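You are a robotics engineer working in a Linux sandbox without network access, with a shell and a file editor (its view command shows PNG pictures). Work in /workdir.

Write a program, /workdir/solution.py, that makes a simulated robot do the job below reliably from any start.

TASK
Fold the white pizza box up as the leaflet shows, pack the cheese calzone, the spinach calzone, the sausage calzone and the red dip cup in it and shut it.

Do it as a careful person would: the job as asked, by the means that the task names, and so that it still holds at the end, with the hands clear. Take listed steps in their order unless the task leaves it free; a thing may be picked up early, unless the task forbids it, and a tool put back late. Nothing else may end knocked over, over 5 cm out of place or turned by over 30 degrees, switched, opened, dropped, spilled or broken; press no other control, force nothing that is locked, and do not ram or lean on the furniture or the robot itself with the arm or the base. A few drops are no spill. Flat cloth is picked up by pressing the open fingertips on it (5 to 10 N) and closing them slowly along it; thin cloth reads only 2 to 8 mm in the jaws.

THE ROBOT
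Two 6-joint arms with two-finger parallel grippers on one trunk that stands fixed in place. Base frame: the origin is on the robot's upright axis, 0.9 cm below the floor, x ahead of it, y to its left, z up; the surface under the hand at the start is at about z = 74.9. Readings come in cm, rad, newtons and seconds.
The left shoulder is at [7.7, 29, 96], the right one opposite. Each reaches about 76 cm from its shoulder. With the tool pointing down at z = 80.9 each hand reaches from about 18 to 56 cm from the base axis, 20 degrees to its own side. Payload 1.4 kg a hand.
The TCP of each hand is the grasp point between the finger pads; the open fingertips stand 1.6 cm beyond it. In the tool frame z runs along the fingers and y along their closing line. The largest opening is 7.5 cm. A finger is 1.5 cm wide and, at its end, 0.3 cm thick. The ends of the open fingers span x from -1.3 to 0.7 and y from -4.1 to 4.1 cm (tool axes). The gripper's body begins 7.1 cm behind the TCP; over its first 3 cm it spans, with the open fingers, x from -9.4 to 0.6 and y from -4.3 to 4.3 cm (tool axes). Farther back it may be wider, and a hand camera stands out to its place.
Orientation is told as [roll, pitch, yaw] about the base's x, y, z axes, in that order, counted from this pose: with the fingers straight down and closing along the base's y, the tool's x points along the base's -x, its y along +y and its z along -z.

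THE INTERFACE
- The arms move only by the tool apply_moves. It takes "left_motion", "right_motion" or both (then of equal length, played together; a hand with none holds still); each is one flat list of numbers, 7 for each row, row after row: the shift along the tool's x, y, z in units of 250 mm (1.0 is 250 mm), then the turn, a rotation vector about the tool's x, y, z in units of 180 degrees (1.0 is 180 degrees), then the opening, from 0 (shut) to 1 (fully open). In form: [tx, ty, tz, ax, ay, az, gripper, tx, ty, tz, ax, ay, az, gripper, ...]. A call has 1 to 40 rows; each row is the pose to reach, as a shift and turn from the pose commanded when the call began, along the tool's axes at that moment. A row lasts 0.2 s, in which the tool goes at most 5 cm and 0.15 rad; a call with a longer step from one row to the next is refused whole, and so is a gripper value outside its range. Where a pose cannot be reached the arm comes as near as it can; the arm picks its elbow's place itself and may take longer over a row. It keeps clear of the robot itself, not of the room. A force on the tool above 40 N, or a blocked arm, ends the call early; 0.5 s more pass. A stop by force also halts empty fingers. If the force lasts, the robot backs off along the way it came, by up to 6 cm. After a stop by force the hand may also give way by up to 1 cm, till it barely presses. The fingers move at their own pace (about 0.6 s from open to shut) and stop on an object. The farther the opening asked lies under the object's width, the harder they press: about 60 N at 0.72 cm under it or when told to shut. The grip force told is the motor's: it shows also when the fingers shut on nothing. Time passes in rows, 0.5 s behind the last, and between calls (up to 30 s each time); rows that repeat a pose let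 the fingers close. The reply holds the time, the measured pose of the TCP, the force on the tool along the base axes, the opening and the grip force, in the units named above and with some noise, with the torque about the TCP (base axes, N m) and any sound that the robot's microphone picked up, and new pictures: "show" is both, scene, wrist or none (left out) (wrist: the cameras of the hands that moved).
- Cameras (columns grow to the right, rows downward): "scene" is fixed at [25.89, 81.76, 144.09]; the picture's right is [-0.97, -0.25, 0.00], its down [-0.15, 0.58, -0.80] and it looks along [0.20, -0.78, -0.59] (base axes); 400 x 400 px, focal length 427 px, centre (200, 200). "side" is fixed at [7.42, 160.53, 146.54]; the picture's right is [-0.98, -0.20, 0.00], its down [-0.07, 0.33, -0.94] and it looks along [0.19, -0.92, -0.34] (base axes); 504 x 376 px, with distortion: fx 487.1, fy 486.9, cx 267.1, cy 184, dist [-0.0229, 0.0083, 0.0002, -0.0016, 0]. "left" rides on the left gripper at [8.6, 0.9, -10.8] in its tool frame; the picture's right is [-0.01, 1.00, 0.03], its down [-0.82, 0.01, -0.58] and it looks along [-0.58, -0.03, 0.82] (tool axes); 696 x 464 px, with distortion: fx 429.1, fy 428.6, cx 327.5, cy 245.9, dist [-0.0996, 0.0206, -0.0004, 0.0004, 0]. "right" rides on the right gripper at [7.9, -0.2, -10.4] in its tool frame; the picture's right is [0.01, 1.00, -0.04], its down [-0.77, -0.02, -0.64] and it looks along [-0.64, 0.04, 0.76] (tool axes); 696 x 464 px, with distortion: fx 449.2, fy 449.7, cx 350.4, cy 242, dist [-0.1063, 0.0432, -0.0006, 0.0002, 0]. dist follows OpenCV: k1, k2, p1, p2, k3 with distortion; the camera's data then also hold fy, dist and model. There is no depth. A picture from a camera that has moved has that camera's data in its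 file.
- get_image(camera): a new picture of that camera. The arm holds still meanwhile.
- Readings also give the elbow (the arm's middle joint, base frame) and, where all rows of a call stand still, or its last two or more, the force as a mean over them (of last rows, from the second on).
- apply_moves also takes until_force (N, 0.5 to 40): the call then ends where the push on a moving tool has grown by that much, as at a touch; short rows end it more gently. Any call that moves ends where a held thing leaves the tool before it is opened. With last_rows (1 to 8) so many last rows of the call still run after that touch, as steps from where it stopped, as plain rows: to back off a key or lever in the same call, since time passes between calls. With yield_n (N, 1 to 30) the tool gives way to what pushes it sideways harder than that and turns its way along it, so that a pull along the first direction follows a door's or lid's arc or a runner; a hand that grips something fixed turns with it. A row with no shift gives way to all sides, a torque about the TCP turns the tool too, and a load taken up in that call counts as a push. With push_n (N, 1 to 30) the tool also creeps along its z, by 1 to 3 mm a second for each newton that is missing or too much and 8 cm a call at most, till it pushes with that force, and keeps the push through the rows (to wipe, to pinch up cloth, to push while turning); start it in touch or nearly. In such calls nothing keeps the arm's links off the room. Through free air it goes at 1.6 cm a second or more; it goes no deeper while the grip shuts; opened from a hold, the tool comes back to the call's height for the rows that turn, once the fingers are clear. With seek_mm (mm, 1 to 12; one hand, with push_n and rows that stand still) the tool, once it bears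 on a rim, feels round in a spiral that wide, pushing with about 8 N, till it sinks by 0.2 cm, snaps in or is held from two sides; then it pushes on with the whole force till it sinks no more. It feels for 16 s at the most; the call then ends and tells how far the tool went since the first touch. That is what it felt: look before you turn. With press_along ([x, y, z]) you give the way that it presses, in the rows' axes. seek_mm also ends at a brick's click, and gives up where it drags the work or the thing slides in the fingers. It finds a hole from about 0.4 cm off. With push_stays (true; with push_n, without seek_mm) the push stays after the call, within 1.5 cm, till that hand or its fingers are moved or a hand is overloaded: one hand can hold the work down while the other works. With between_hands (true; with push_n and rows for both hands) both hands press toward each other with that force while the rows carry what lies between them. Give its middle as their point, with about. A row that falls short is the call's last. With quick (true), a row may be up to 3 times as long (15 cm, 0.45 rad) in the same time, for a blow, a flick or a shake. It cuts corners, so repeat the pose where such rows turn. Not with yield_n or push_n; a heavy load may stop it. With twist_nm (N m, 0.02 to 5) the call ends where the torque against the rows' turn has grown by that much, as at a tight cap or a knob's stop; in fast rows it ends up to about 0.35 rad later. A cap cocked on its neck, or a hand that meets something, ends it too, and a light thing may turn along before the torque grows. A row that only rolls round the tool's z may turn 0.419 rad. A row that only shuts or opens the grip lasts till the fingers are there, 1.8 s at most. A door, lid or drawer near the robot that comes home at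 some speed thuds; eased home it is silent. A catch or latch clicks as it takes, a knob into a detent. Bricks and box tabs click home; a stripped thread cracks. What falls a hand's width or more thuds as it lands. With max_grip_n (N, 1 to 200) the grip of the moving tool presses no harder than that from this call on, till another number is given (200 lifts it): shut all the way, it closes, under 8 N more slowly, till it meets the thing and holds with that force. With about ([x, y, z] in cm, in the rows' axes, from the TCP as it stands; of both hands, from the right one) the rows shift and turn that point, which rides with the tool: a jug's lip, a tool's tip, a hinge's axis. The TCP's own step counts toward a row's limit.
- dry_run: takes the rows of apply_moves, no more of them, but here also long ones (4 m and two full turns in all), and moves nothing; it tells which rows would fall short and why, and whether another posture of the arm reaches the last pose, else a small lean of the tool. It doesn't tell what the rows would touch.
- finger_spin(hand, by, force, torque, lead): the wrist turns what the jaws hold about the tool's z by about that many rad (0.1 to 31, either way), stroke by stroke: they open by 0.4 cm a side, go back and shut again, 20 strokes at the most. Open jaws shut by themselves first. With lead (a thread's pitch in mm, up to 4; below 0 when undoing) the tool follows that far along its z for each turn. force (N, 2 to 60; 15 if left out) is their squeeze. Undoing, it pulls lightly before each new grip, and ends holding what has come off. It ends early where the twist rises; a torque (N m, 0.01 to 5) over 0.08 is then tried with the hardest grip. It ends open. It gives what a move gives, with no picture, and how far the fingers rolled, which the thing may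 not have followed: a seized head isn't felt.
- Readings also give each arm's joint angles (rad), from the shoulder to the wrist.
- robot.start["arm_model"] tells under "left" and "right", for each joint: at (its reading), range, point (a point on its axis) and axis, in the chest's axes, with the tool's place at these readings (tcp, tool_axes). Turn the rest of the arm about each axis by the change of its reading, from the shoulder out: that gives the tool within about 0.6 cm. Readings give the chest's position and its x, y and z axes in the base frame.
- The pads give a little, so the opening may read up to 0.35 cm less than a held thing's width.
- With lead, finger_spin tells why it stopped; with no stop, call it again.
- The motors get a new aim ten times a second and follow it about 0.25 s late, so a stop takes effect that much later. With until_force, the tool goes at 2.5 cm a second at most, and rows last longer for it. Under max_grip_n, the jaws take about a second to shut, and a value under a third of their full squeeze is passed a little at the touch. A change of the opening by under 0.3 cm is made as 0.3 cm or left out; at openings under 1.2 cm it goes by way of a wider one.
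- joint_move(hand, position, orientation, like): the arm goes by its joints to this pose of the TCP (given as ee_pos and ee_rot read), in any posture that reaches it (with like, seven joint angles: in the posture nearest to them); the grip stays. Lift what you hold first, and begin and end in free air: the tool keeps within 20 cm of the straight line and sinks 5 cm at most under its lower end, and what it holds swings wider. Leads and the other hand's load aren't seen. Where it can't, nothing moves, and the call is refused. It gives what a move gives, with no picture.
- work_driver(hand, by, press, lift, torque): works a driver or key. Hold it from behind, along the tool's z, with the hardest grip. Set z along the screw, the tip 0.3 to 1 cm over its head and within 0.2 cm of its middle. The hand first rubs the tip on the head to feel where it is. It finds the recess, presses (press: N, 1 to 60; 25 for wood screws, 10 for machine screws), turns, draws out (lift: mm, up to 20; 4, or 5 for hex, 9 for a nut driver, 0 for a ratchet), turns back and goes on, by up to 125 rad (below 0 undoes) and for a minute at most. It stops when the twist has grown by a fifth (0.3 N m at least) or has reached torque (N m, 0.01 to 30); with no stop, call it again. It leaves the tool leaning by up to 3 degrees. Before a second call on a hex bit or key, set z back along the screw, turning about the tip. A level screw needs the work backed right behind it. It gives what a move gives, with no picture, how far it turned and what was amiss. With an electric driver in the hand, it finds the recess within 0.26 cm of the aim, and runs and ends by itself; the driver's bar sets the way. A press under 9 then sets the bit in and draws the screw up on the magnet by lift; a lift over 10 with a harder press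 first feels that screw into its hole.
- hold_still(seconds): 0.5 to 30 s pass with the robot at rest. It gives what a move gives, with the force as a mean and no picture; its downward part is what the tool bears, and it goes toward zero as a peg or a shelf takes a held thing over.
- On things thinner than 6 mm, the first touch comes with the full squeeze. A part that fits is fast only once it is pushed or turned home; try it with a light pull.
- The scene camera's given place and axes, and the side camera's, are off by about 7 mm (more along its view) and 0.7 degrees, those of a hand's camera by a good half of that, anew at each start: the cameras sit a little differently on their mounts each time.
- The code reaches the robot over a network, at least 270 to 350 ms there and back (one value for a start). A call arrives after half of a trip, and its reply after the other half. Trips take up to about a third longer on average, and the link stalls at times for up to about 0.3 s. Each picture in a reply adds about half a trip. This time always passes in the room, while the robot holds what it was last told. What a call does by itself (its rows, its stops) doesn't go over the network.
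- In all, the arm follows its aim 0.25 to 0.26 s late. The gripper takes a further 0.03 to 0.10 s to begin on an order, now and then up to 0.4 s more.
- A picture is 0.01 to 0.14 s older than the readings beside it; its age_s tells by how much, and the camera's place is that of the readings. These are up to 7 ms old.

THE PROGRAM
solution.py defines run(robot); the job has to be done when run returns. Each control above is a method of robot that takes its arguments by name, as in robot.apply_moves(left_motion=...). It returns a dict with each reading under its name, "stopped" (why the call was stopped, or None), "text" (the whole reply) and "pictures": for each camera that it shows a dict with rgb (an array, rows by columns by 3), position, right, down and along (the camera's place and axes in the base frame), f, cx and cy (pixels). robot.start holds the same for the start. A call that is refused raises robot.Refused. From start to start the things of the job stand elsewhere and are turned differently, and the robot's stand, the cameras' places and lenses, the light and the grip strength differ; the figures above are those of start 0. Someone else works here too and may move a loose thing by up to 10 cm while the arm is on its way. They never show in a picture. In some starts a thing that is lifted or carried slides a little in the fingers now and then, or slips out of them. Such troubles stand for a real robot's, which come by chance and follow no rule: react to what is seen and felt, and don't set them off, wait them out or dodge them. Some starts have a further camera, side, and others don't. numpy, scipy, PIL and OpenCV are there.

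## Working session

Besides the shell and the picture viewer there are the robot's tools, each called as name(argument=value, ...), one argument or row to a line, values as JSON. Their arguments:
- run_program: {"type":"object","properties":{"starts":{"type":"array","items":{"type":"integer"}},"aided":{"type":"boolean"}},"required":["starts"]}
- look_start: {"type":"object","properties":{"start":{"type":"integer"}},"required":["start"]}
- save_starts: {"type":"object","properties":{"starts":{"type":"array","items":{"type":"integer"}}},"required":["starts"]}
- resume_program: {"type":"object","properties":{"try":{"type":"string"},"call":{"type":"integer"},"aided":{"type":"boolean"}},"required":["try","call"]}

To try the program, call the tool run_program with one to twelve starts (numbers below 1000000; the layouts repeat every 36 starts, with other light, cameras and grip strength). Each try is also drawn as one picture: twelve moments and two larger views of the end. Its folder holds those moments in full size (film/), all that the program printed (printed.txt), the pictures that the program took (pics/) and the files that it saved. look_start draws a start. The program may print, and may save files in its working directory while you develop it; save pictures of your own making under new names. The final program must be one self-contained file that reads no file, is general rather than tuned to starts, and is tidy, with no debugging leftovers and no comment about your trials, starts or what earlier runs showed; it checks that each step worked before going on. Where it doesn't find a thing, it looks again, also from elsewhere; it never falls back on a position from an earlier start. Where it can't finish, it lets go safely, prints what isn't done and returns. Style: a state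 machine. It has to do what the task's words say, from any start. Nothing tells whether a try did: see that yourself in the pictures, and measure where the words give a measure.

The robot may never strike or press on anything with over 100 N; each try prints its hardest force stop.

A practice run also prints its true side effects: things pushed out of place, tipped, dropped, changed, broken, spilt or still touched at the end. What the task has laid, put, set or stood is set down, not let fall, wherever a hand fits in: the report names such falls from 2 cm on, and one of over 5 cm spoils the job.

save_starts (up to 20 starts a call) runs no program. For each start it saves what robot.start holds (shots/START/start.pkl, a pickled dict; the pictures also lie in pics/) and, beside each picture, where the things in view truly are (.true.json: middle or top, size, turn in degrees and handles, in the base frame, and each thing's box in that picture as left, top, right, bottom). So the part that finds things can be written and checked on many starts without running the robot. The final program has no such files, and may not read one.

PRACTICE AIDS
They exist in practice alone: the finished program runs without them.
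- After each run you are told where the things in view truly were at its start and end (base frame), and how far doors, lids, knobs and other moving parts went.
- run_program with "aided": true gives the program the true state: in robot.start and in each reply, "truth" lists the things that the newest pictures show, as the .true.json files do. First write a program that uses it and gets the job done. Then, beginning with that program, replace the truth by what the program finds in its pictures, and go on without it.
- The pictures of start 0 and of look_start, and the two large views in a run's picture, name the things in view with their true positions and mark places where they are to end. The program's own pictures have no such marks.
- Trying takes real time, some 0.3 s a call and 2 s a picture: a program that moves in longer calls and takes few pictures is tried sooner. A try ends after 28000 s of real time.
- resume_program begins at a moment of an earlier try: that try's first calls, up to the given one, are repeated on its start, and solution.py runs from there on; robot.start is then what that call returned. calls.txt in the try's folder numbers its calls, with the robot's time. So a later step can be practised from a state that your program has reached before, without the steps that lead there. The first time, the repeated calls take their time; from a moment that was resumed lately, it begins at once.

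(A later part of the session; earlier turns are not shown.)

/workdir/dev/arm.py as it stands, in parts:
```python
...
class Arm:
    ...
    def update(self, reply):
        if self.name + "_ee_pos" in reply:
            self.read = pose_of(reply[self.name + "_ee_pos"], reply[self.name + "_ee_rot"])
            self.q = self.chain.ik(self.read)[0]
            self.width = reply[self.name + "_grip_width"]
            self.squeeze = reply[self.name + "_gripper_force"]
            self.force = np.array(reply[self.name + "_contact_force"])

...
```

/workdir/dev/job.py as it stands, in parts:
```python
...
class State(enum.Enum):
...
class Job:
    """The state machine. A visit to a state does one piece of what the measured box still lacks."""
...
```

```bash
cd /workdir && for d in runs/06[2-9]* runs/07*; do echo $(basename $d) $(stat -c %y $d/printed.txt | cut -c12-19) $(wc -l < $d/calls.txt) $(ls $d/pics | grep -c png); done; df -h /workdir | tail -1; cat mockall
```

```text
062_start18 09:45:43 514 24
063_start18 09:47:31 512 22
064_start37 09:54:28 61 35
064_start38 09:54:48 61 33
064_start40 09:54:37 47 28
064_start42 09:54:00 52 28
064_start43 09:55:19 63 35
064_start46 09:54:24 40 27
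064_start50 09:54:23 37 27
064_start57 09:54:57 61 33
064_start63 09:54:10 43 26
064_start65 09:54:54 61 34
064_start70 09:53:24 32 23
064_start71 09:52:20 10 11
065_start37 10:03:21 146 75
065_start40 10:00:25 61 33
065_start43 10:03:42 154 77
065_start57 10:03:21 147 75
065_start65 10:03:37 145 77
066_start43 10:08:56 129 55
066_start57 10:08:55 129 53
067_start37 10:15:21 155 67
067_start43 10:15:30 164 67
067_start57 10:15:32 157 65
067_start65 10:15:38 167 66
068_start11 10:43:06 188 56
068_start18 10:50:30 389 81
068_start25 10:40:37 139 36
069_start18 11:00:32 113 6
070_start11 11:08:31 168 37
070_start25 11:08:20 175 36
070_start37 11:08:26 175 37
070_start65 11:07:19 142 34
071_start17 11:12:29 324 4
072_start18 11:37:49 508 99
072_start22 11:37:28 492 89
072_start26 11:26:05 195 49
073_start22 12:08:36 527 48
074_start22 12:14:37 391 21
/dev/vda        252G  3.8G   78G   5% /
#!/bin/bash
export OMP_NUM_THREADS=1 OPENBLAS_NUM_THREADS=1
cd /workdir; python3 tools/mock.py $(seq 0 2 35) > tmp/m0.txt 2>&1 & python3 tools/mock.py $(seq 1 2 35) > tmp/m1.txt 2>&1; wait
```

```bash
cd /workdir && ./mk && time python3 tools/mock.py 18 | tail -40 | cut -c1-170
```

```text
[19] SURVEY [39.9 17.2 74.6] 179 ([39.9, 17.2, 74.6], 179.0) inland 17.1 ca[41. 53.] ca[53. 49.] ca[ 35. -43.] cu[ 29. -30.] [0. 0. 0.] [0. 0. 0.]
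[31] 19 Pinch s- l(0,-1,3,46)  v0.91 ^0 s-=0(19) be-=0(0) | 39.9 17.2 179
[53] 31 Sweep s- l(-20,-1,0,-3,-5) r(6,4,42,90,315) v0.51 sw168/8 ^0 s-=0(93) be-=0(0) | 39.9 17.2 179
[61] 53 Move s- l(-10,-1,0,1)  v0.95 ^0 s-=0(93) be-=0(0) | 40.5 15.0 177
[61] ERROR   File "solution.py", line 1502, in work
     self.review([cell.snap("scene")] + shots)
   File "solution.py", line 1506, in review
     self.cell.upright[self.name] = self.cell.measure(self.name, 62, 92, shots)
   File "solution.py", line 1244, in measure
     self.choose([{name: a} for a in np.linspace(low, high, int((high - low) / 7) + 2)], shots)
   File "/workdir/tools/mock.py", line 18, in _choose
     if len(g)==1: g={list(g)[0]:19 if n in('Pinch','LiftLid') else 46 if n=='Roll' else .655*(s.top-5)-11.5}
 AttributeError: 'Move' object has no attribute 'top'

[61] END SIDES faults 0 cpu 2
real	0m2.175s
user	0m2.131s
sys	0m0.159s
```

```bash
cd /workdir && cat tools/mock.py
```

```text
"""Kinematic stand-in for smoke tests: python3 tools/mock.py START"""
import sys; sys.path.insert(0,'/workdir/tools')
from util import *
import os
os.chdir('/workdir/tmp')
G={}; exec(compile(open('/workdir/solution.py').read(),'solution.py','exec'),G)
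frame,rot,inv,pose_of,rpy_of=[G[k] for k in 'frame rot inv pose_of rpy_of'.split()]
G['MOCK']=True; G['ECHO']=len(sys.argv)==2
import pickle,copy
TAB=pickle.load(open('/workdir/tools/tables.pkl','rb')) if os.path.exists('/workdir/tools/tables.pkl') else {}
def _find(W,*a,**k):
    b=W.robot.b
    if not W.edges: W.box.B=frame(G['rz'](np.radians(b['yaw'])),b['centre'])
def _watch(W,shots=None):
    if not W.food and not any(len(a.burden) for a in W.arms.values()): W.food=[G['Food']('cup' if 'cup' in n else 'calzone',np.array(t['centre'][:2]),np.radians(t['yaw']),.3,1) for n,t in W.robot.food.items()]
def _choose(W,guesses,shots=None):
    s=G['J'].step; n=type(s).__name__; g=guesses[0]
    if len(g)==1: g={list(g)[0]:19 if n in('Pinch','LiftLid') else 46 if n=='Roll' else .655*(s.top-5)-11.5}
    W.ang.update(g); return g
C=G['Cell']; C.find_box=_find; C.study=lambda *a:True; C.choose=_choose; C.watch=_watch; C.food_missing=lambda W:False; G['tool_offset']=lambda s:np.eye(4); G['Map']=lambda *a:None
G['find_edges']=lambda m,p:TAB[LAY]
_s=G['Shot']; _s.hide=_s.hide_block=lambda *a:None
_a=G['Arm'].aims; G['Arm'].aims=lambda s,Q,push=(0,0,0),spot=None:_a(s,Q)
class Mock:
    class Refused(Exception): pass
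    def __init__(s,i):
        if ':' in i:
            import glob; r,n=i.split(':'); s.start=dict([e for e in loadlog(glob.glob(f'/workdir/runs/{r}*')[0]) if e['n']==int(n)][-1]['out']); o=start(18); s.start['pictures']=o['pictures']; s.start['arm_model']=o['arm_model']
        else: o=s.start=start(int(i)); s.start['truth']=list(truth(int(i)).values())
        s.T={h:pose_of(s.start[h+'_ee_pos'],s.start[h+'_ee_rot']) for h in('left','right')}; s.w={h:7.5 for h in s.T}
        s.M={}; s.held={h:0 for h in s.T}
        for h in s.T:
            p=s.start['pictures'][h]; s.M[h]=inv(pose_of(o[h+'_ee_pos'],o[h+'_ee_rot']))@frame(np.array([p['right'],p['down'],p['along']]).T,p['position'])
        s.ch={h:G['Chain'](h,s.start['arm_model'][h]) for h in s.T}; s.q={h:s.ch[h].ik(s.T[h])[0] for h in s.T}; s.cmd=dict(s.T); s.t=0
    def reply(s,cams=()):
        o=dict(stopped=None,text='',truth=s.start['truth'],pictures={},clock=s.t)
        for h,T in s.T.items():
            o.update({h+'_ee_pos':T[:3,3].tolist(),h+'_ee_rot':rpy_of(T).tolist(),h+'_grip_width':s.w[h],h+'_gripper_force':10.,h+'_contact_force':[0,0,0]})
        for c in cams:
            p=dict(s.start['pictures'][c])
            if c in s.T: C=s.T[c]@s.M[c]; p.update(position=C[:3,3],right=C[:3,0],down=C[:3,1],along=C[:3,2])
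            o['pictures'][c]=p
        return o
    def apply_moves(s,show='none',**kw):
        hs=[h for h in s.T if h+'_motion' in kw]
        for h in hs:
            R=np.array(kw[h+'_motion']).reshape(-1,7); assert len(R)<=40 and 0<=R[:,6].min() and R[:,6].max()<=1, R[:,6]; last=np.eye(4)
            for r in R:
                D=frame(rot(r[3:6]*np.pi),r[:3]*25); d,a=G['apart'](D,last); last=D
                if d>5.001 or a>.1501: raise s.Refused('step')
                q=s.ch[h].ik(s.cmd[h]@D)[0]; dead=G['Arm'].DEAD+.00055*np.abs(s.ch[h].jacobian(q)[2]); q=q+G['Arm'].SAG; s.q[h]=np.clip(s.q[h],q-dead,q+dead)
            s.cmd[h]=s.cmd[h]@D; s.T[h]=s.ch[h].fk(s.q[h]); s.w[h]=R[-1,6]*7.5
            if 'max_grip_n' in kw: s.held[h]={4:4.7,13:5.8,20:.9,6:1.0,200:0}.get(kw['max_grip_n'],.28)
            s.w[h]=max(s.w[h],s.held[h])
        s.t+=len(R)*.2+.9
        return s.reply(hs*(show in('wrist','both'))+['scene']*(show in('scene','both')))
    def joint_move(s,hand,position,orientation,like): s.cmd[hand]=pose_of(position,orientation); return s.reply()
    def get_image(s,camera): return s.reply([camera])
    def hold_still(s,seconds): return s.reply()
if __name__=='__main__':
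    for i in sys.argv[1:]:
        LAY=int(i)%36; G['run'](Mock(i)); open(f'/workdir/tmp/mock{i}.txt','w').write('\n'.join(G['R'].lines)+'\n')
        if not G['ECHO']:
            L=G['R'].lines; print(i,L[-1],'moves',sum(' Move ' in l or ' Drag ' in l for l in L),'carries',sum(' Carry ' in l for l in L),*dict.fromkeys(l.split('] ',1)[1][:400] for l in L if 'FAULT' in l or 'ERROR' in l),flush=True)
```

```bash
cd /workdir && sed -i "s/else 46 if n=='Roll' else/else 46 if n=='Roll' else 87 if n=='Move' else/" tools/mock.py && cat > dev/x3.py <<'E'
MAXFAULT = 3
Job.VISITS.update({State.SIDES: 14, State.EARS: 14, State.FRONT: 6, State.FLAPS: 14, State.PACK: 10, State.SHUT: 6, State.CHECK: 2})
E
./mk x3 && python3 tools/mock.py 18 | tail -40 | cut -c1-150; python3 tools/mock.py 1 2 5 7 8 9 11 15
```

```text
[19] SURVEY [39.9 17.2 74.6] 179 ([39.9, 17.2, 74.6], 179.0) inland 17.1 ca[41. 53.] ca[53. 49.] ca[ 35. -43.] cu[ 29. -30.] [0. 0. 0.] [0. 0. 0.]
[31] 19 Pinch s- l(0,-1,3,46)  v0.91 ^0 s-=0(19) be-=0(0) | 39.9 17.2 179
[53] 31 Sweep s- l(-20,-1,0,-3,-5) r(6,4,42,90,315) v0.51 sw168/8 ^0 s-=0(93) be-=0(0) | 39.9 17.2 179
[61] 53 Move s- l(-10,-1,0,1)  v0.95 ^0 s-=0(87) be-=0(0) | 40.5 15.0 177
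[72] 61 Pinch s+ l(0,1,-6,36)  v0.65 ^0 s+=0(19) be+=0(0) | 40.5 15.0 177
[79] 72 Move s- l(-20,-1,-3,1)  v0.76 ^0 s-=0(87) be-=0(0) | 43.0 15.0 177
[100] 79 Sweep s+ l(20,1,0,-10,-10) r(0,8,30,90,225) v0.53 sw159/7 ^0 s+=0(93) be+=0(0) | 43.0 15.0 177
[112] 100 Pinch inner l(0,1,2.5,46)  v0.96 ^0 inner=0(19) rim=-0(0) | 43.0 15.0 177
[127] 112 Ear fe+ l(15,270,270) r(6,26,0,0,180) v0.92 sw142/3 ^0 fe+=-0(76) s+=0(93) | 43.0 15.0 177
[141] 127 Ear fe- l(15,0,225) r(-6,26,0,0,180) v0.88 sw142/3 ^0 fe-=-0(76) s-=0(87) | 43.0 15.0 177
[155] 141 Ear be+ l(0,0,90) r(-6,26,42,90,180) v0.83 sw166/3 ^0 be+=0(93) s+=0(93) | 43.0 15.0 177
[163] 155 Move s+ l(0,-1,0,1)  v1.00 ^0 s+=0(87) be+=0(93) | 40.5 15.0 177
[177] 163 Ear be- r(42,90,270) l(0,0,30,315,225) v0.74 sw166/3 ^0 be-=0(93) s-=0(87) | 40.5 15.0 177
[217] 177 Roll front l(0,1,5) r(0,4,30,90,270) v0.40 sw176/8 sw262/5 ^0 front=-0(90) rim=-0(86) inner=0(94) s+=0(89) s-=0(89) fe+=-0(90) fe-=-0(90) | 
[228] 217 Pinch w- r(10,-1,0,46)  v0.90 ^0 w-=0(19) | 40.5 15.0 177
[250] 228 Sweep w- r(40,-1,0,-10,-10) l(6,22,30,270,45) v0.56 sw175/8 ^0 w-=0(97) | 40.5 15.0 177
[257] 250 Move front l(0,1,0,1)  v1.00 ^0 front=-0(90) rim=-0(86) | 43.0 15.0 177
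[269] 257 Pinch w+ r(-10,1,0,36)  v0.75 ^0 w+=0(19) | 43.0 15.0 177
[290] 269 Sweep w+ l(30,-1,0,-10,-10) r(6,34,42,90,180) v0.47 sw174/8 ^0 w+=0(97) | 43.0 15.0 177
[301] 290 Pinch flap r(0,-1,-4,46)  v0.87 ^0 flap=0(19) | 43.0 15.0 177
[322] 301 Sweep flap r(0,-1,0,-20,-20) l(0,18,30,0,225) v0.76 sw157/7 ^0 flap=0(85) | 43.0 15.0 177
[335] 322 Carry cup [ 29. -30.] r(120,0,-15,0,0,35) v0.79 to [5.1 5.5]150 w4.7 d[ 0.  -0.  -0.1] seen [5.1 5.5] 1.0
[348] 335 Carry calzone [41. 53.] l(0,0,0,0,0,2) v0.85 to [ 5.1 -3.1]90 w4.7 d[-0.1  0.  -0.1] seen [ 5.1 -3.1] 1.0
[360] 348 Carry calzone [53. 49.] l(0,0,-20,0,0,1) v0.71 to [-3.1 -5. ]180 w4.7 d[-0.1  0.  -0.1] seen [-3.1 -5. ] 1.0
[373] 360 Carry calzone [ 35. -43.] r(180,-24,-35,0,0,1) v0.57 to [-5.1  3.3]90 w4.7 d[ 0.1 -0.  -0.1] seen [-5.1  3.3] 1.0
[386] 373 LiftLid back r(1,29,1,-20,0) l(0,1) v0.90 ^0 back=-0(19) lid=0(0) flap=0(85) w+=0(97) w-=0(97) be+=0(93) be-=0(93) | 43.0 15.0 177
[406] 386 ShutLid back r(30,-1,0,11.5) l(0,1) v0.83 ^0 back=-0(88) lid=0(90) flap=0(85) w+=0(97) w-=0(97) be+=0(93) be-=0(93) | 43.0 15.0 177
[411] CHECK [43.  15.  74.6] 177 ([39.9, 17.2, 74.6], 179.0) inland 20.1 cu[38. 10.] ca[38. 18.] ca[46. 20.] ca[48. 11.]
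[411] END CHECK faults 0 cpu 28
1 [436] END CHECK faults 0 cpu 58 moves 4 carries 6
2 [440] END CHECK faults 0 cpu 19 moves 4 carries 7
5 [440] END CHECK faults 0 cpu 31 moves 5 carries 6
7 [415] END CHECK faults 0 cpu 46 moves 5 carries 4
8 [416] END PACK faults 3 cpu 50 moves 5 carries 4 FAULT PACK a calzone is out of reach
9 [440] END CHECK faults 0 cpu 54 moves 5 carries 6
11 [448] END CHECK faults 0 cpu 36 moves 4 carries 7
15 [438] END CHECK faults 0 cpu 56 moves 6 carries 5
```

run_program(
  starts=[1,2,5,7,9,11,15,18],
  aided=true,
)

```text
start 1: the program ran to its end; ended at 1928 s after 717 calls; force stops 0; side effects: none; picture: runs/075_start1/film.png
truly, at the start (base frame, cm): white pizza box middle [44.6, 11.2, 73.4], turned 159.0 degrees; cheese calzone middle [59.7, -37.8, 74.3], turned -35.0 degrees; white pizza box inside top [44.6, 11.1, 73.6], turned 159.0 degrees; spinach calzone middle [69.2, 30.2, 74.3], turned 45.0 degrees; sausage calzone middle [31.9, 38.5, 74.3], turned 71.0 degrees; red dip cup middle [30.1, -39.9, 74.6], turned -95.0 degrees; white pizza box right side middle [32.6, 15.8, 73.4], turned to 0.0 degrees (shut 90.0, open 0.0); white pizza box right back ear middle [28.0, 3.4, 73.4], turned to 0.0 degrees (shut 90.0, open 0.0); white pizza box right front ear middle [37.3, 28.2, 73.4], turned to -0.0 degrees (shut 90.0, open 0.0); white pizza box back wall middle [39.9, -1.2, 73.4], turned to -0.0 degrees (shut 90.0, open 0.0); filling hopper middle [50.7, -71.5, 76.5], turned 84.0 degrees; white pizza box lid flap middle [31.1, -24.8, 73.4], turned to 0.0 degrees (shut 90.0, open 0.0); white pizza box front wall middle [49.3, 23.7, 73.4], turned to -0.0 degrees (shut 90.0, open 0.0); white pizza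 box wall top middle [50.4, 26.5, 73.4], turned to -0.0 degrees (shut 90.0, open 0.0); white pizza box right lid wing middle [24.2, -9.4, 73.4], turned to 0.0 degrees (shut 90.0, open 0.0); white pizza box inner wall middle [51.4, 29.3, 73.4], turned to 0.0 degrees (shut 90.0, open 0.0)
truly, at the end (base frame, cm): white pizza box middle [39.5, 7.4, 73.4], turned 180.0 degrees; cheese calzone middle [45.1, 3.6, 74.6], turned 87.0 degrees; white pizza box inside top [39.5, 7.2, 73.6], turned 180.0 degrees; spinach calzone middle [43.0, 12.6, 74.6], turned 1.0 degrees; sausage calzone middle [35.0, 11.1, 74.6], turned -90.0 degrees; red dip cup middle [34.2, 1.9, 74.9], turned 86.0 degrees; white pizza box lid flap middle [39.4, -29.4, 76.4], turned to 76.0 degrees (shut 90.0, open 0.0); white pizza box right lid wing middle [29.7, -19.0, 76.2], turned to 89.7 degrees (shut 90.0, open 0.0); white pizza box right front ear middle [32.2, 17.7, 76.2], turned to 89.6 degrees (shut 90.0, open 0.0); white pizza box wall top middle [39.5, 17.7, 78.9], turned to 72.7 degrees (shut 90.0, open 0.0); white pizza box front wall middle [39.5, 18.0, 76.1], turned to 89.7 degrees (shut 90.0, open 0.0); white pizza box inner wall middle [39.5, 17.3, 76.3], turned to 106.2 degrees (shut 90.0, open 0.0); white pizza box lid middle [39.4, -18.7, 74.1], turned to -4.2 degrees (shut 90.0, open 0.0); white pizza box left front ear middle [46.8, 17.7, 76.2], turned to 89.6 degrees (shut 90.0, open 0.0); white pizza box left lid wing middle [49.0, -19.1, 76.2], turned to 92.5 degrees (shut 90.0, open 0.0); filling hopper middle [50.7, -71.5, 76.5], turned 84.0 degrees
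truly, parts that move: white pizza box right side turns from 90 (shut) to 0 (open) degrees: 0 at the start, 0 to 160 on the way, 88.6 at the end; white pizza box right back ear turns from 90 (shut) to 0 (open) degrees: 0 at the start, -74.4 to 164.6 on the way, 85.9 at the end; white pizza box right front ear turns from 90 (shut) to 0 (open) degrees: -0 at the start, -74.4 to 147.1 on the way, 89.6 at the end; white pizza box back wall turns from 90 (shut) to 0 (open) degrees: -0 at the start, -0.4 to 5.8 on the way, 5.1 at the end; white pizza box lid flap turns from 90 (shut) to 0 (open) degrees: 0 at the start, 0 to 147.2 on the way, 76 at the end; white pizza box front wall turns from 90 (shut) to 0 (open) degrees: -0 at the start, -0.1 to 91.4 on the way, 89.7 at the end; white pizza box wall top turns from 90 (shut) to 0 (open) degrees: -0 at the start, -4 to 89.8 on the way, 72.7 at the end; white pizza box right lid wing turns from 90 (shut) to 0 (open) degrees: 0 at the start, 0 to 172 on the way, 89.7 at the end
Not done: shut the lid, check the shut box. Last trouble: the calzone is not between the fingers.
[717] END SHUT faults 1 cpu 88

start 2: the program ran to its end; ended at 330 s after 102 calls; force stops 0; side effects: none; picture: runs/075_start2/film.png
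truly, at the start (base frame, cm): white pizza box middle [49.5, 4.4, 74.9], turned 162.0 degrees; cheese calzone middle [40.6, 34.6, 75.8], turned -76.0 degrees; white pizza box inside top [49.4, 4.3, 75.0], turned 162.0 degrees; spinach calzone middle [61.3, 38.4, 75.8], turned -29.0 degrees; sausage calzone middle [67.7, -34.8, 75.8], turned 156.0 degrees; red dip cup middle [70.8, -42.8, 76.0], turned -67.0 degrees; white pizza box right front ear middle [41.4, 21.0, 74.9], turned to 0.0 degrees (shut 90.0, open 0.0); white pizza box right side middle [37.3, 8.3, 74.9], turned to 0.0 degrees (shut 90.0, open 0.0); white pizza box lid flap middle [37.7, -32.2, 74.9], turned to 0.0 degrees (shut 90.0, open 0.0); white pizza box front wall middle [53.6, 17.1, 74.9], turned to -0.0 degrees (shut 90.0, open 0.0); white pizza box wall top middle [54.5, 20.0, 74.9], turned to -0.0 degrees (shut 90.0, open 0.0); white pizza box inner wall middle [55.4, 22.7, 74.9], turned to -0.0 degrees (shut 90.0, open 0.0); white pizza box right back ear middle [33.2, -4.3, 74.9], turned to 0.0 degrees (shut 90.0, open 0.0); white pizza box back wall middle [45.4, -8.3, 74.9], turned to -0.0 degrees (shut 90.0, open 0.0); white pizza box right lid wing middle [30.1, -17.2, 74.9], turned to 0.0 degrees (shut 90.0, open 0.0); white pizza box lid middle [41.5, -20.5, 74.9], turned to 0.0 degrees (shut 90.0, open 0.0)
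truly, at the end (base frame, cm): white pizza box middle [50.5, 4.7, 74.9], turned 162.0 degrees; cheese calzone middle [40.6, 34.6, 75.8], turned -76.0 degrees; white pizza box inside top [50.5, 4.5, 75.0], turned 162.0 degrees; spinach calzone middle [61.3, 38.4, 75.8], turned -29.0 degrees; sausage calzone middle [67.7, -34.8, 75.8], turned 156.0 degrees; red dip cup middle [70.8, -42.8, 76.0], turned -67.0 degrees; white pizza box lid flap middle [38.9, -32.0, 74.9], turned to 0.0 degrees (shut 90.0, open 0.0); white pizza box right front ear middle [43.1, 20.3, 77.6], turned to -37.0 degrees (shut 90.0, open 0.0); white pizza box right lid wing middle [31.3, -17.0, 74.9], turned to -0.0 degrees (shut 90.0, open 0.0); white pizza box lid middle [42.6, -20.2, 74.9], turned to 0.0 degrees (shut 90.0, open 0.0); white pizza box left lid wing middle [53.8, -24.1, 74.9], turned to 0.0 degrees (shut 90.0, open 0.0); white pizza box inner wall middle [56.3, 23.0, 74.9], turned to -0.0 degrees (shut 90.0, open 0.0); white pizza box wall top middle [55.4, 20.2, 74.9], turned to -0.0 degrees (shut 90.0, open 0.0); white pizza box right side middle [40.9, 7.7, 77.5], turned to 92.1 degrees (shut 90.0, open 0.0); white pizza box front wall middle [54.5, 17.4, 74.9], turned to 0.0 degrees (shut 90.0, open 0.0)
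truly, parts that move: white pizza box right front ear turns from 90 (shut) to 0 (open) degrees: 0 at the start, -72.7 to 0 on the way, -37 at the end; white pizza box right side turns from 90 (shut) to 0 (open) degrees: 0 at the start, 0 to 159.5 on the way, 92.1 at the end; white pizza box lid flap turns from 90 (shut) to 0 (open) degrees: 0 at the start, 0 to 0 on the way, 0 at the end; white pizza box front wall turns from 90 (shut) to 0 (open) degrees: -0 at the start, -0 to -0 on the way, 0 at the end; white pizza box wall top turns from 90 (shut) to 0 (open) degrees: -0 at the start, -0 to -0 on the way, -0 at the end; white pizza box inner wall turns from 90 (shut) to 0 (open) degrees: -0 at the start, -0 to -0 on the way, -0 at the end; white pizza box right back ear turns from 90 (shut) to 0 (open) degrees: 0 at the start, -72.7 to 0 on the way, -36.9 at the end; white pizza box back wall turns from 90 (shut) to 0 (open) degrees: -0 at the start, -0 to 0.1 on the way, -0 at the end
[102] END SIDES faults 3 cpu 18

start 5: the program ran to its end; ended at 702 s after 229 calls; force stops 0; side effects: none; picture: runs/075_start5/film.png
truly, at the start (base frame, cm): white pizza box middle [33.0, 17.0, 75.0], turned -177.0 degrees; cheese calzone middle [51.8, 42.2, 75.9], turned -169.0 degrees; white pizza box inside top [33.0, 16.8, 75.2], turned -177.0 degrees; spinach calzone middle [38.9, -45.2, 75.9], turned 125.0 degrees; sausage calzone middle [24.7, 43.5, 75.9], turned 169.0 degrees; red dip cup middle [41.9, -27.5, 76.2], turned -160.0 degrees; white pizza box right lid wing middle [22.6, -10.1, 75.0], turned to 0.0 degrees (shut 90.0, open 0.0); white pizza box front wall middle [32.3, 30.3, 75.0], turned to -0.0 degrees (shut 90.0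, open 0.0); white pizza box lid middle [34.3, -9.1, 75.0], turned to 0.0 degrees (shut 90.0, open 0.0); white pizza box right back ear middle [20.9, 3.1, 75.0], turned to 0.0 degrees (shut 90.0, open 0.0); white pizza box wall top middle [32.2, 33.2, 75.0], turned to -0.0 degrees (shut 90.0, open 0.0); white pizza box back wall middle [33.7, 3.6, 75.0], turned to -0.0 degrees (shut 90.0, open 0.0); white pizza box inner wall middle [32.0, 36.2, 75.0], turned to 0.0 degrees (shut 90.0, open 0.0); white pizza box right side middle [20.2, 16.3, 75.0], turned to 0.0 degrees (shut 90.0, open 0.0); white pizza box left side middle [45.8, 17.6, 75.0], turned to 0.0 degrees (shut 90.0, open 0.0); white pizza box right front ear middle [19.5, 29.5, 75.0], turned to -0.0 degrees (shut 90.0, open 0.0)
truly, at the end (base frame, cm): white pizza box middle [43.2, 14.8, 75.0], turned 177.0 degrees; cheese calzone middle [51.8, 42.2, 75.9], turned -169.0 degrees; white pizza box inside top [43.2, 14.7, 75.2], turned 177.0 degrees; spinach calzone middle [38.9, -45.2, 75.9], turned 125.0 degrees; sausage calzone middle [24.7, 43.5, 75.9], turned 169.0 degrees; red dip cup middle [46.0, -39.1, 76.2], turned -100.0 degrees; white pizza box right front ear middle [31.1, 28.6, 75.5], turned to 1.1 degrees (shut 90.0, open 0.0); white pizza box inner wall middle [44.1, 34.1, 75.2], turned to 0.0 degrees (shut 90.0, open 0.0); white pizza box wall top middle [43.9, 31.1, 75.1], turned to 0.9 degrees (shut 90.0, open 0.0); white pizza box front wall middle [43.8, 28.2, 75.1], turned to 0.6 degrees (shut 90.0, open 0.0); white pizza box lid flap middle [41.5, -23.6, 75.1], turned to 0.2 degrees (shut 90.0, open 0.0); white pizza box right side middle [30.5, 15.4, 75.5], turned to 9.6 degrees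 (shut 90.0, open 0.0); white pizza box left front ear middle [54.3, 27.6, 77.7], turned to -1.0 degrees (shut 90.0, open 0.0); white pizza box right lid wing middle [30.3, -11.1, 75.1], turned to 0.1 degrees (shut 90.0, open 0.0); filling hopper middle [59.4, -62.2, 78.1], turned 94.0 degrees; white pizza box lid middle [42.1, -11.3, 75.1], turned to -0.0 degrees (shut 90.0, open 0.0)
truly, parts that move: white pizza box right lid wing turns from 90 (shut) to 0 (open) degrees: 0 at the start, 0 to 0.1 on the way, 0.1 at the end; white pizza box front wall turns from 90 (shut) to 0 (open) degrees: -0 at the start, -0 to 3.3 on the way, 0.6 at the end; white pizza box lid turns from 90 (shut) to 0 (open) degrees: 0 at the start, 0 to 0 on the way, -0 at the end; white pizza box right back ear turns from 90 (shut) to 0 (open) degrees: 0 at the start, 0 to 0.1 on the way, 0.1 at the end; white pizza box wall top turns from 90 (shut) to 0 (open) degrees: -0 at the start, -0 to 1.7 on the way, 0.9 at the end; white pizza box back wall turns from 90 (shut) to 0 (open) degrees: -0 at the start, -3.5 to -0 on the way, 0 at the end; white pizza box inner wall turns from 90 (shut) to 0 (open) degrees: 0 at the start, 0 to 0 on the way, 0 at the end; white pizza box right side turns from 90 (shut) to 0 (open) degrees: 0 at the start, 0 to 25.9 on the way, 9.6 at the end
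Not done: fold the sides up, fold the ears in, roll the front wall over the ears, fold the lid's wings and flap, pack the food, shut the lid, check the shut box. Last trouble: it did not work in several tries.
[229] END SIDES faults 0 cpu 55

start 7: the program ran to its end; ended at 634 s after 220 calls; force stops 0; side effects: none; picture: runs/075_start7/film.png
truly, at the start (base frame, cm): white pizza box middle [44.5, 5.7, 73.8], turned 165.0 degrees; cheese calzone middle [34.0, 35.0, 74.7], turned 25.0 degrees; white pizza box inside top [44.4, 5.5, 74.0], turned 165.0 degrees; spinach calzone middle [49.7, 50.0, 74.7], turned -79.0 degrees; sausage calzone middle [58.2, -32.2, 74.7], turned 52.0 degrees; red dip cup middle [56.1, -42.5, 75.0], turned 37.0 degrees; white pizza box right front ear middle [35.6, 21.9, 73.8], turned to -0.0 degrees (shut 90.0, open 0.0); white pizza box front wall middle [48.0, 18.6, 73.8], turned to -0.0 degrees (shut 90.0, open 0.0); white pizza box wall top middle [48.8, 21.4, 73.8], turned to -0.0 degrees (shut 90.0, open 0.0); white pizza box inner wall middle [49.6, 24.3, 73.8], turned to 0.0 degrees (shut 90.0, open 0.0); white pizza box right side middle [32.1, 9.1, 73.8], turned to 0.0 degrees (shut 90.0, open 0.0); white pizza box lid flap middle [34.2, -31.4, 73.8], turned to 0.0 degrees (shut 90.0, open 0.0); white pizza box left front ear middle [60.3, 15.1, 73.8], turned to -0.0 degrees (shut 90.0, open 0.0); white pizza box right back ear middle [28.6, -3.7, 73.8], turned to 0.0 degrees (shut 90.0, open 0.0); white pizza box left side middle [56.8, 2.3, 73.8], turned to 0.0 degrees (shut 90.0, open 0.0); white pizza box back wall middle [40.9, -7.1, 73.8], turned to -0.0 degrees (shut 90.0, open 0.0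)
truly, at the end (base frame, cm): white pizza box middle [38.9, 5.5, 73.8], turned 176.0 degrees; cheese calzone middle [38.9, 47.6, 74.7], turned -1.0 degrees; white pizza box inside top [38.9, 5.3, 74.0], turned 176.0 degrees; spinach calzone middle [49.7, 50.0, 74.7], turned -79.0 degrees; sausage calzone middle [58.2, -32.2, 74.7], turned 52.0 degrees; red dip cup middle [56.1, -42.5, 75.0], turned 37.0 degrees; white pizza box lid flap middle [36.2, -32.9, 73.8], turned to 0.0 degrees (shut 90.0, open 0.0); white pizza box inner wall middle [40.3, 24.7, 73.8], turned to -0.0 degrees (shut 90.0, open 0.0); white pizza box right lid wing middle [25.3, -20.1, 73.8], turned to 0.0 degrees (shut 90.0, open 0.0); white pizza box wall top middle [40.1, 21.8, 73.8], turned to -0.0 degrees (shut 90.0, open 0.0); white pizza box lid middle [37.1, -20.6, 73.8], turned to -0.0 degrees (shut 90.0, open 0.0); white pizza box front wall middle [39.8, 18.8, 73.8], turned to 0.0 degrees (shut 90.0, open 0.0); white pizza box left lid wing middle [48.8, -21.7, 73.8], turned to 0.0 degrees (shut 90.0, open 0.0); white pizza box right side middle [28.6, 6.2, 76.5], turned to 86.5 degrees (shut 90.0, open 0.0); white pizza box left front ear middle [52.6, 17.8, 73.9], turned to 0.6 degrees (shut 90.0, open 0.0); white pizza box right back ear middle [26.0, -6.3, 76.4], turned to -36.3 degrees (shut 90.0, open 0.0)
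truly, parts that move: white pizza box right front ear turns from 90 (shut) to 0 (open) degrees: -0 at the start, -74.7 to -0 on the way, -36.2 at the end; white pizza box front wall turns from 90 (shut) to 0 (open) degrees: -0 at the start, -0 to 0.5 on the way, 0 at the end; white pizza box wall top turns from 90 (shut) to 0 (open) degrees: -0 at the start, -0 to -0 on the way, -0 at the end; white pizza box inner wall turns from 90 (shut) to 0 (open) degrees: 0 at the start, 0 to 0 on the way, -0 at the end; white pizza box right side turns from 90 (shut) to 0 (open) degrees: 0 at the start, 0 to 160.1 on the way, 86.5 at the end; white pizza box lid flap turns from 90 (shut) to 0 (open) degrees: 0 at the start, 0 to 0 on the way, 0 at the end; white pizza box left front ear turns from 90 (shut) to 0 (open) degrees: -0 at the start, -0 to 0.7 on the way, 0.6 at the end; white pizza box right back ear turns from 90 (shut) to 0 (open) degrees: 0 at the start, -74.7 to 0 on the way, -36.3 at the end
Not done: fold the sides up, fold the ears in, roll the front wall over the ears, fold the lid's wings and flap, pack the food, shut the lid, check the shut box. Last trouble: it did not work in several tries.
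[220] END SIDES faults 0 cpu 20

start 9: the program ran to its end; ended at 1771 s after 670 calls; force stops 0; side effects: none; picture: runs/075_start9/film.png
truly, at the start (base frame, cm): white pizza box middle [47.8, 8.8, 75.0], turned 174.0 degrees; cheese calzone middle [28.6, 37.2, 75.9], turned 103.0 degrees; white pizza box inside top [47.8, 8.7, 75.2], turned 174.0 degrees; spinach calzone middle [31.0, 51.5, 75.9], turned -177.0 degrees; sausage calzone middle [48.7, -47.2, 75.9], turned -160.0 degrees; red dip cup middle [33.2, -33.5, 76.2], turned 53.0 degrees; white pizza box right side middle [35.0, 10.1, 75.0], turned to 0.0 degrees (shut 90.0, open 0.0); white pizza box right back ear middle [33.8, -3.1, 75.0], turned to 0.0 degrees (shut 90.0, open 0.0); white pizza box right lid wing middle [33.5, -16.4, 75.0], turned to 0.0 degrees (shut 90.0, open 0.0); white pizza box right front ear middle [36.3, 23.3, 75.0], turned to -0.0 degrees (shut 90.0, open 0.0); white pizza box back wall middle [46.5, -4.4, 75.0], turned to -0.0 degrees (shut 90.0, open 0.0); white pizza box lid middle [45.3, -17.2, 75.0], turned to 0.0 degrees (shut 90.0, open 0.0); white pizza box front wall middle [49.1, 22.1, 75.0], turned to -0.0 degrees (shut 90.0, open 0.0); white pizza box wall top middle [49.4, 25.1, 75.0], turned to -0.0 degrees (shut 90.0, open 0.0); white pizza box inner wall middle [49.6, 28.0, 75.0], turned to 0.0 degrees (shut 90.0, open 0.0); white pizza box lid flap middle [44.1, -29.5, 75.0], turned to 0.0 degrees (shut 90.0, open 0.0)
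truly, at the end (base frame, cm): white pizza box middle [39.5, 0.8, 75.0], turned 179.0 degrees; cheese calzone middle [44.6, -2.4, 76.2], turned 88.0 degrees; white pizza box inside top [39.5, 0.6, 75.2], turned 179.0 degrees; spinach calzone middle [36.4, -4.5, 76.2], turned 179.0 degrees; sausage calzone middle [34.7, 4.4, 76.2], turned -89.0 degrees; red dip cup middle [44.6, 5.2, 76.5], turned -99.0 degrees; white pizza box lid flap middle [39.0, -35.6, 78.4], turned to 83.4 degrees (shut 90.0, open 0.0); white pizza box right lid wing middle [29.5, -25.4, 78.0], turned to 90.1 degrees (shut 90.0, open 0.0); white pizza box lid middle [39.2, -25.3, 75.9], turned to -3.7 degrees (shut 90.0, open 0.0); white pizza box left lid wing middle [48.8, -25.7, 78.0], turned to 92.9 degrees (shut 90.0, open 0.0); filling hopper middle [51.4, -59.4, 78.1], turned 64.0 degrees; white pizza box right front ear middle [32.4, 11.2, 77.8], turned to 89.9 degrees (shut 90.0, open 0.0); white pizza box wall top middle [39.7, 11.2, 80.4], turned to 75.8 degrees (shut 90.0, open 0.0); white pizza box right back ear middle [32.1, -9.5, 77.8], turned to 88.6 degrees (shut 90.0, open 0.0); white pizza box front wall middle [39.7, 11.5, 77.7], turned to 89.7 degrees (shut 90.0, open 0.0); white pizza box back wall middle [39.4, -12.5, 75.3], turned to 5.5 degrees (shut 90.0, open 0.0)
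truly, parts that move: white pizza box right side turns from 90 (shut) to 0 (open) degrees: 0 at the start, 0 to 158.7 on the way, 88.4 at the end; white pizza box right back ear turns from 90 (shut) to 0 (open) degrees: 0 at the start, -70.4 to 169.8 on the way, 88.6 at the end; white pizza box right lid wing turns from 90 (shut) to 0 (open) degrees: 0 at the start, 0 to 172 on the way, 90.1 at the end; white pizza box right front ear turns from 90 (shut) to 0 (open) degrees: -0 at the start, -63.7 to 147 on the way, 89.9 at the end; white pizza box back wall turns from 90 (shut) to 0 (open) degrees: -0 at the start, -0.1 to 5.8 on the way, 5.5 at the end; white pizza box lid turns from 90 (shut) to 0 (open) degrees: 0 at the start, -4.2 to 7.5 on the way, -3.7 at the end; white pizza box front wall turns from 90 (shut) to 0 (open) degrees: -0 at the start, -2.1 to 91.4 on the way, 89.7 at the end; white pizza box wall top turns from 90 (shut) to 0 (open) degrees: -0 at the start, -0 to 95.3 on the way, 75.8 at the end
Not done: shut the lid, check the shut box. Last trouble: the calzone is not between the fingers.
[670] END SHUT faults 2 cpu 85

start 11: the program ran to its end; ended at 1618 s after 590 calls; force stops 0; side effects: spinach calzone was let fall 2 cm into its place; picture: runs/075_start11/film.png
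truly, at the start (base frame, cm): white pizza box middle [35.1, 24.9, 74.3], turned -179.0 degrees; cheese calzone middle [57.2, -20.5, 75.1], turned 58.0 degrees; white pizza box inside top [35.1, 24.8, 74.4], turned -179.0 degrees; spinach calzone middle [48.1, 52.4, 75.1], turned 96.0 degrees; sausage calzone middle [30.3, 55.9, 75.1], turned -27.0 degrees; red dip cup middle [35.5, -21.8, 75.4], turned -22.0 degrees; white pizza box right front ear middle [22.1, 38.0, 74.3], turned to -0.0 degrees (shut 90.0, open 0.0); white pizza box right side middle [22.3, 24.7, 74.3], turned to 0.0 degrees (shut 90.0, open 0.0); white pizza box front wall middle [34.9, 38.2, 74.3], turned to -0.0 degrees (shut 90.0, open 0.0); white pizza box wall top middle [34.9, 41.2, 74.3], turned to -0.0 degrees (shut 90.0, open 0.0); white pizza box lid flap middle [35.8, -13.5, 74.3], turned to 0.0 degrees (shut 90.0, open 0.0); white pizza box inner wall middle [34.8, 44.2, 74.3], turned to 0.0 degrees (shut 90.0, open 0.0); white pizza box right back ear middle [22.6, 11.5, 74.3], turned to 0.0 degrees (shut 90.0, open 0.0); white pizza box back wall middle [35.4, 11.6, 74.3], turned to -0.0 degrees (shut 90.0, open 0.0); white pizza box left front ear middle [47.7, 38.4, 74.3], turned to -0.0 degrees (shut 90.0, open 0.0); white pizza box left side middle [48.0, 25.1, 74.3], turned to 0.0 degrees (shut 90.0, open 0.0)
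truly, at the end (base frame, cm): white pizza box middle [45.1, 24.0, 74.3], turned 177.0 degrees; cheese calzone middle [49.6, 20.4, 75.4], turned -94.0 degrees; white pizza box inside top [45.0, 23.9, 74.4], turned 177.0 degrees; spinach calzone middle [40.1, 27.8, 75.4], turned -75.0 degrees; sausage calzone middle [41.2, 18.7, 75.4], turned -3.0 degrees; red dip cup middle [50.9, 29.3, 75.7], turned 126.0 degrees; white pizza box right front ear middle [35.7, 37.8, 76.9], turned to 1.8 degrees (shut 90.0, open 0.0); white pizza box inner wall middle [46.1, 42.9, 75.5], turned to 29.1 degrees (shut 90.0, open 0.0); white pizza box right side middle [34.8, 24.6, 76.9], turned to 87.5 degrees (shut 90.0, open 0.0); white pizza box wall top middle [46.0, 40.3, 74.3], turned to -0.8 degrees (shut 90.0, open 0.0); white pizza box front wall middle [45.8, 37.3, 74.3], turned to 0.1 degrees (shut 90.0, open 0.0); white pizza box left front ear middle [53.4, 34.3, 77.3], turned to 81.4 degrees (shut 90.0, open 0.0); white pizza box right back ear middle [34.2, 11.4, 76.9], turned to 3.9 degrees (shut 90.0, open 0.0); white pizza box left side middle [55.6, 23.4, 76.9], turned to 81.1 degrees (shut 90.0, open 0.0); white pizza box lid flap middle [43.0, -12.6, 76.4], turned to 78.3 degrees (shut 90.0, open 0.0); white pizza box back wall middle [44.3, 10.7, 74.3], turned to 0.0 degrees (shut 90.0, open 0.0)
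truly, parts that move: white pizza box right front ear turns from 90 (shut) to 0 (open) degrees: -0 at the start, -62.1 to 13.1 on the way, 1.8 at the end; white pizza box right side turns from 90 (shut) to 0 (open) degrees: 0 at the start, 0 to 158.5 on the way, 87.5 at the end; white pizza box front wall turns from 90 (shut) to 0 (open) degrees: -0 at the start, -10.4 to 1.8 on the way, 0.1 at the end; white pizza box wall top turns from 90 (shut) to 0 (open) degrees: -0 at the start, -0.8 to 13.6 on the way, -0.8 at the end; white pizza box lid flap turns from 90 (shut) to 0 (open) degrees: 0 at the start, 0 to 149.9 on the way, 78.3 at the end; white pizza box inner wall turns from 90 (shut) to 0 (open) degrees: 0 at the start, 0 to 57.7 on the way, 29.1 at the end; white pizza box right back ear turns from 90 (shut) to 0 (open) degrees: 0 at the start, -40 to 18.8 on the way, 3.9 at the end; white pizza box back wall turns from 90 (shut) to 0 (open) degrees: -0 at the start, -4.1 to 2.3 on the way, 0 at the end
[590] END PACK faults 3 cpu 81

start 15: the program ran to its end; ended at 1643 s after 615 calls; force stops 0; side effects: none; picture: runs/075_start15/film.png
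truly, at the start (base frame, cm): white pizza box middle [43.3, 8.7, 73.8], turned -155.0 degrees; cheese calzone middle [51.0, 50.4, 74.6], turned 96.0 degrees; white pizza box inside top [43.4, 8.6, 73.9], turned -155.0 degrees; spinach calzone middle [46.3, -35.0, 74.6], turned -2.0 degrees; sausage calzone middle [41.3, 47.8, 74.6], turned -18.0 degrees; red dip cup middle [28.8, -19.1, 74.9], turned 60.0 degrees; white pizza box right side middle [31.7, 3.3, 73.8], turned to 0.0 degrees (shut 90.0, open 0.0); white pizza box inner wall middle [35.2, 26.2, 73.8], turned to 0.0 degrees (shut 90.0, open 0.0); white pizza box wall top middle [36.4, 23.5, 73.8], turned to -0.0 degrees (shut 90.0, open 0.0); white pizza box right back ear middle [37.3, -8.7, 73.8], turned to 0.0 degrees (shut 90.0, open 0.0); white pizza box front wall middle [37.7, 20.8, 73.8], turned to -0.0 degrees (shut 90.0, open 0.0); white pizza box right front ear middle [26.1, 15.3, 73.8], turned to -0.0 degrees (shut 90.0, open 0.0); white pizza box left front ear middle [49.3, 26.1, 73.8], turned to -0.0 degrees (shut 90.0, open 0.0); white pizza box back wall middle [49.0, -3.4, 73.8], turned to -0.0 degrees (shut 90.0, open 0.0); white pizza box right lid wing middle [43.8, -20.3, 73.8], turned to 0.0 degrees (shut 90.0, open 0.0); white pizza box left side middle [54.9, 14.1, 73.8], turned to 0.0 degrees (shut 90.0, open 0.0)
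truly, at the end (base frame, cm): white pizza box middle [38.2, 3.3, 73.8], turned 176.0 degrees; cheese calzone middle [33.9, 6.5, 74.9], turned -84.0 degrees; white pizza box inside top [38.2, 3.2, 73.9], turned 176.0 degrees; spinach calzone middle [43.5, 0.4, 74.9], turned 82.0 degrees; sausage calzone middle [34.4, -1.4, 74.9], turned -3.0 degrees; red dip cup middle [43.8, 11.7, 75.2], turned -158.0 degrees; white pizza box lid flap middle [35.7, -32.8, 77.3], turned to 86.4 degrees (shut 90.0, open 0.0); white pizza box right lid wing middle [26.6, -22.3, 76.8], turned to 87.4 degrees (shut 90.0, open 0.0); white pizza box lid middle [36.4, -22.7, 74.7], turned to -3.3 degrees (shut 90.0, open 0.0); white pizza box inner wall middle [39.2, 18.1, 77.6], turned to 72.9 degrees (shut 90.0, open 0.0); white pizza box left lid wing middle [46.0, -23.6, 76.8], turned to 92.7 degrees (shut 90.0, open 0.0); white pizza box wall top middle [39.3, 19.4, 75.2], turned to 39.6 degrees (shut 90.0, open 0.0); white pizza box right front ear middle [31.5, 14.9, 76.6], turned to 75.2 degrees (shut 90.0, open 0.0); white pizza box front wall middle [39.1, 16.6, 74.3], turned to 12.7 degrees (shut 90.0, open 0.0); white pizza box left front ear middle [46.7, 14.0, 76.8], turned to 72.6 degrees (shut 90.0, open 0.0); white pizza box back wall middle [37.3, -9.9, 74.0], turned to 5.6 degrees (shut 90.0, open 0.0)
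truly, parts that move: white pizza box right side turns from 90 (shut) to 0 (open) degrees: 0 at the start, 0 to 150.8 on the way, 86.7 at the end; white pizza box inner wall turns from 90 (shut) to 0 (open) degrees: 0 at the start, -0.1 to 124.9 on the way, 72.9 at the end; white pizza box wall top turns from 90 (shut) to 0 (open) degrees: -0 at the start, -0 to 80.7 on the way, 39.6 at the end; white pizza box right back ear turns from 90 (shut) to 0 (open) degrees: 0 at the start, -37.2 to 164.4 on the way, 86.1 at the end; white pizza box front wall turns from 90 (shut) to 0 (open) degrees: -0 at the start, -0.1 to 91.1 on the way, 12.7 at the end; white pizza box right front ear turns from 90 (shut) to 0 (open) degrees: -0 at the start, -44.6 to 144.5 on the way, 75.2 at the end; white pizza box left front ear turns from 90 (shut) to 0 (open) degrees: -0 at the start, -9.5 to 139.5 on the way, 72.6 at the end; white pizza box back wall turns from 90 (shut) to 0 (open) degrees: -0 at the start, -0.6 to 44.5 on the way, 5.6 at the end
Not done: shut the lid, check the shut box. Last trouble: it did not work in several tries.
[615] END SHUT faults 0 cpu 68

start 18: the program ran to its end; ended at 1241 s after 469 calls; force stops 0; side effects: none; picture: runs/075_start18/film.png
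truly, at the start (base frame, cm): white pizza box middle [39.9, 17.2, 74.6], turned 179.0 degrees; cheese calzone middle [41.4, 52.7, 75.5], turned -9.0 degrees; white pizza box inside top [39.9, 17.0, 74.7], turned 179.0 degrees; spinach calzone middle [53.3, 48.8, 75.5], turned 56.0 degrees; sausage calzone middle [35.0, -42.9, 75.5], turned 136.0 degrees; red dip cup middle [29.2, -29.8, 75.7], turned 164.0 degrees; white pizza box right front ear middle [27.4, 30.8, 74.6], turned to -0.0 degrees (shut 90.0, open 0.0); white pizza box right side middle [27.1, 17.5, 74.6], turned to 0.0 degrees (shut 90.0, open 0.0); white pizza box front wall middle [40.2, 30.5, 74.6], turned to -0.0 degrees (shut 90.0, open 0.0); white pizza box wall top middle [40.3, 33.5, 74.6], turned to -0.0 degrees (shut 90.0, open 0.0); white pizza box inner wall middle [40.4, 36.4, 74.6], turned to 0.0 degrees (shut 90.0, open 0.0); white pizza box lid flap middle [39.0, -21.3, 74.6], turned to 0.0 degrees (shut 90.0, open 0.0); white pizza box right back ear middle [26.8, 4.3, 74.6], turned to 0.0 degrees (shut 90.0, open 0.0); white pizza box left front ear middle [53.0, 30.1, 74.6], turned to -0.0 degrees (shut 90.0, open 0.0); white pizza box back wall middle [39.6, 3.9, 74.6], turned to -0.0 degrees (shut 90.0, open 0.0); white pizza box left side middle [52.7, 16.9, 74.6], turned to 0.0 degrees (shut 90.0, open 0.0)
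truly, at the end (base frame, cm): white pizza box middle [42.2, 9.5, 74.6], turned -168.0 degrees; cheese calzone middle [41.4, 52.7, 75.5], turned -9.0 degrees; white pizza box inside top [42.2, 9.3, 74.7], turned -168.0 degrees; spinach calzone middle [53.3, 48.8, 75.5], turned 56.0 degrees; sausage calzone middle [35.0, -42.9, 75.5], turned 136.0 degrees; red dip cup middle [29.2, -29.8, 75.7], turned 164.0 degrees; white pizza box inner wall middle [38.4, 27.9, 76.0], turned to 25.7 degrees (shut 90.0, open 0.0); white pizza box right front ear middle [29.6, 20.4, 77.2], turned to 3.3 degrees (shut 90.0, open 0.0); white pizza box wall top middle [38.9, 25.4, 74.7], turned to 5.0 degrees (shut 90.0, open 0.0); white pizza box front wall middle [39.5, 22.5, 74.6], turned to 0.4 degrees (shut 90.0, open 0.0); white pizza box right lid wing middle [35.9, -18.9, 74.6], turned to 0.2 degrees (shut 90.0, open 0.0); white pizza box left front ear middle [47.8, 22.5, 77.7], turned to 62.9 degrees (shut 90.0, open 0.0); white pizza box lid flap middle [49.9, -28.2, 74.6], turned to 0.1 degrees (shut 90.0, open 0.0); white pizza box lid middle [47.4, -16.1, 74.6], turned to -0.0 degrees (shut 90.0, open 0.0); white pizza box right side middle [32.1, 7.4, 77.2], turned to 87.2 degrees (shut 90.0, open 0.0); filling hopper middle [60.2, -63.2, 77.7], turned 92.0 degrees
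truly, parts that move: white pizza box right front ear turns from 90 (shut) to 0 (open) degrees: -0 at the start, -78.9 to 18.8 on the way, 3.3 at the end; white pizza box right side turns from 90 (shut) to 0 (open) degrees: 0 at the start, 0 to 161.6 on the way, 87.2 at the end; white pizza box front wall turns from 90 (shut) to 0 (open) degrees: -0 at the start, -7 to 1.4 on the way, 0.4 at the end; white pizza box wall top turns from 90 (shut) to 0 (open) degrees: -0 at the start, -0 to 20.1 on the way, 5 at the end; white pizza box inner wall turns from 90 (shut) to 0 (open) degrees: 0 at the start, 0 to 51 on the way, 25.7 at the end; white pizza box lid flap turns from 90 (shut) to 0 (open) degrees: 0 at the start, 0 to 0.1 on the way, 0.1 at the end; white pizza box right back ear turns from 90 (shut) to 0 (open) degrees: 0 at the start, -78.9 to 172 on the way, 96.7 at the end; white pizza box left front ear turns from 90 (shut) to 0 (open) degrees: -0 at the start, -12 to 140.1 on the way, 62.9 at the end
Not done: roll the front wall over the ears, fold the lid's wings and flap, pack the food, shut the lid, check the shut box. Last trouble: the box has moved.
[469] END FRONT faults 1 cpu 71
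```

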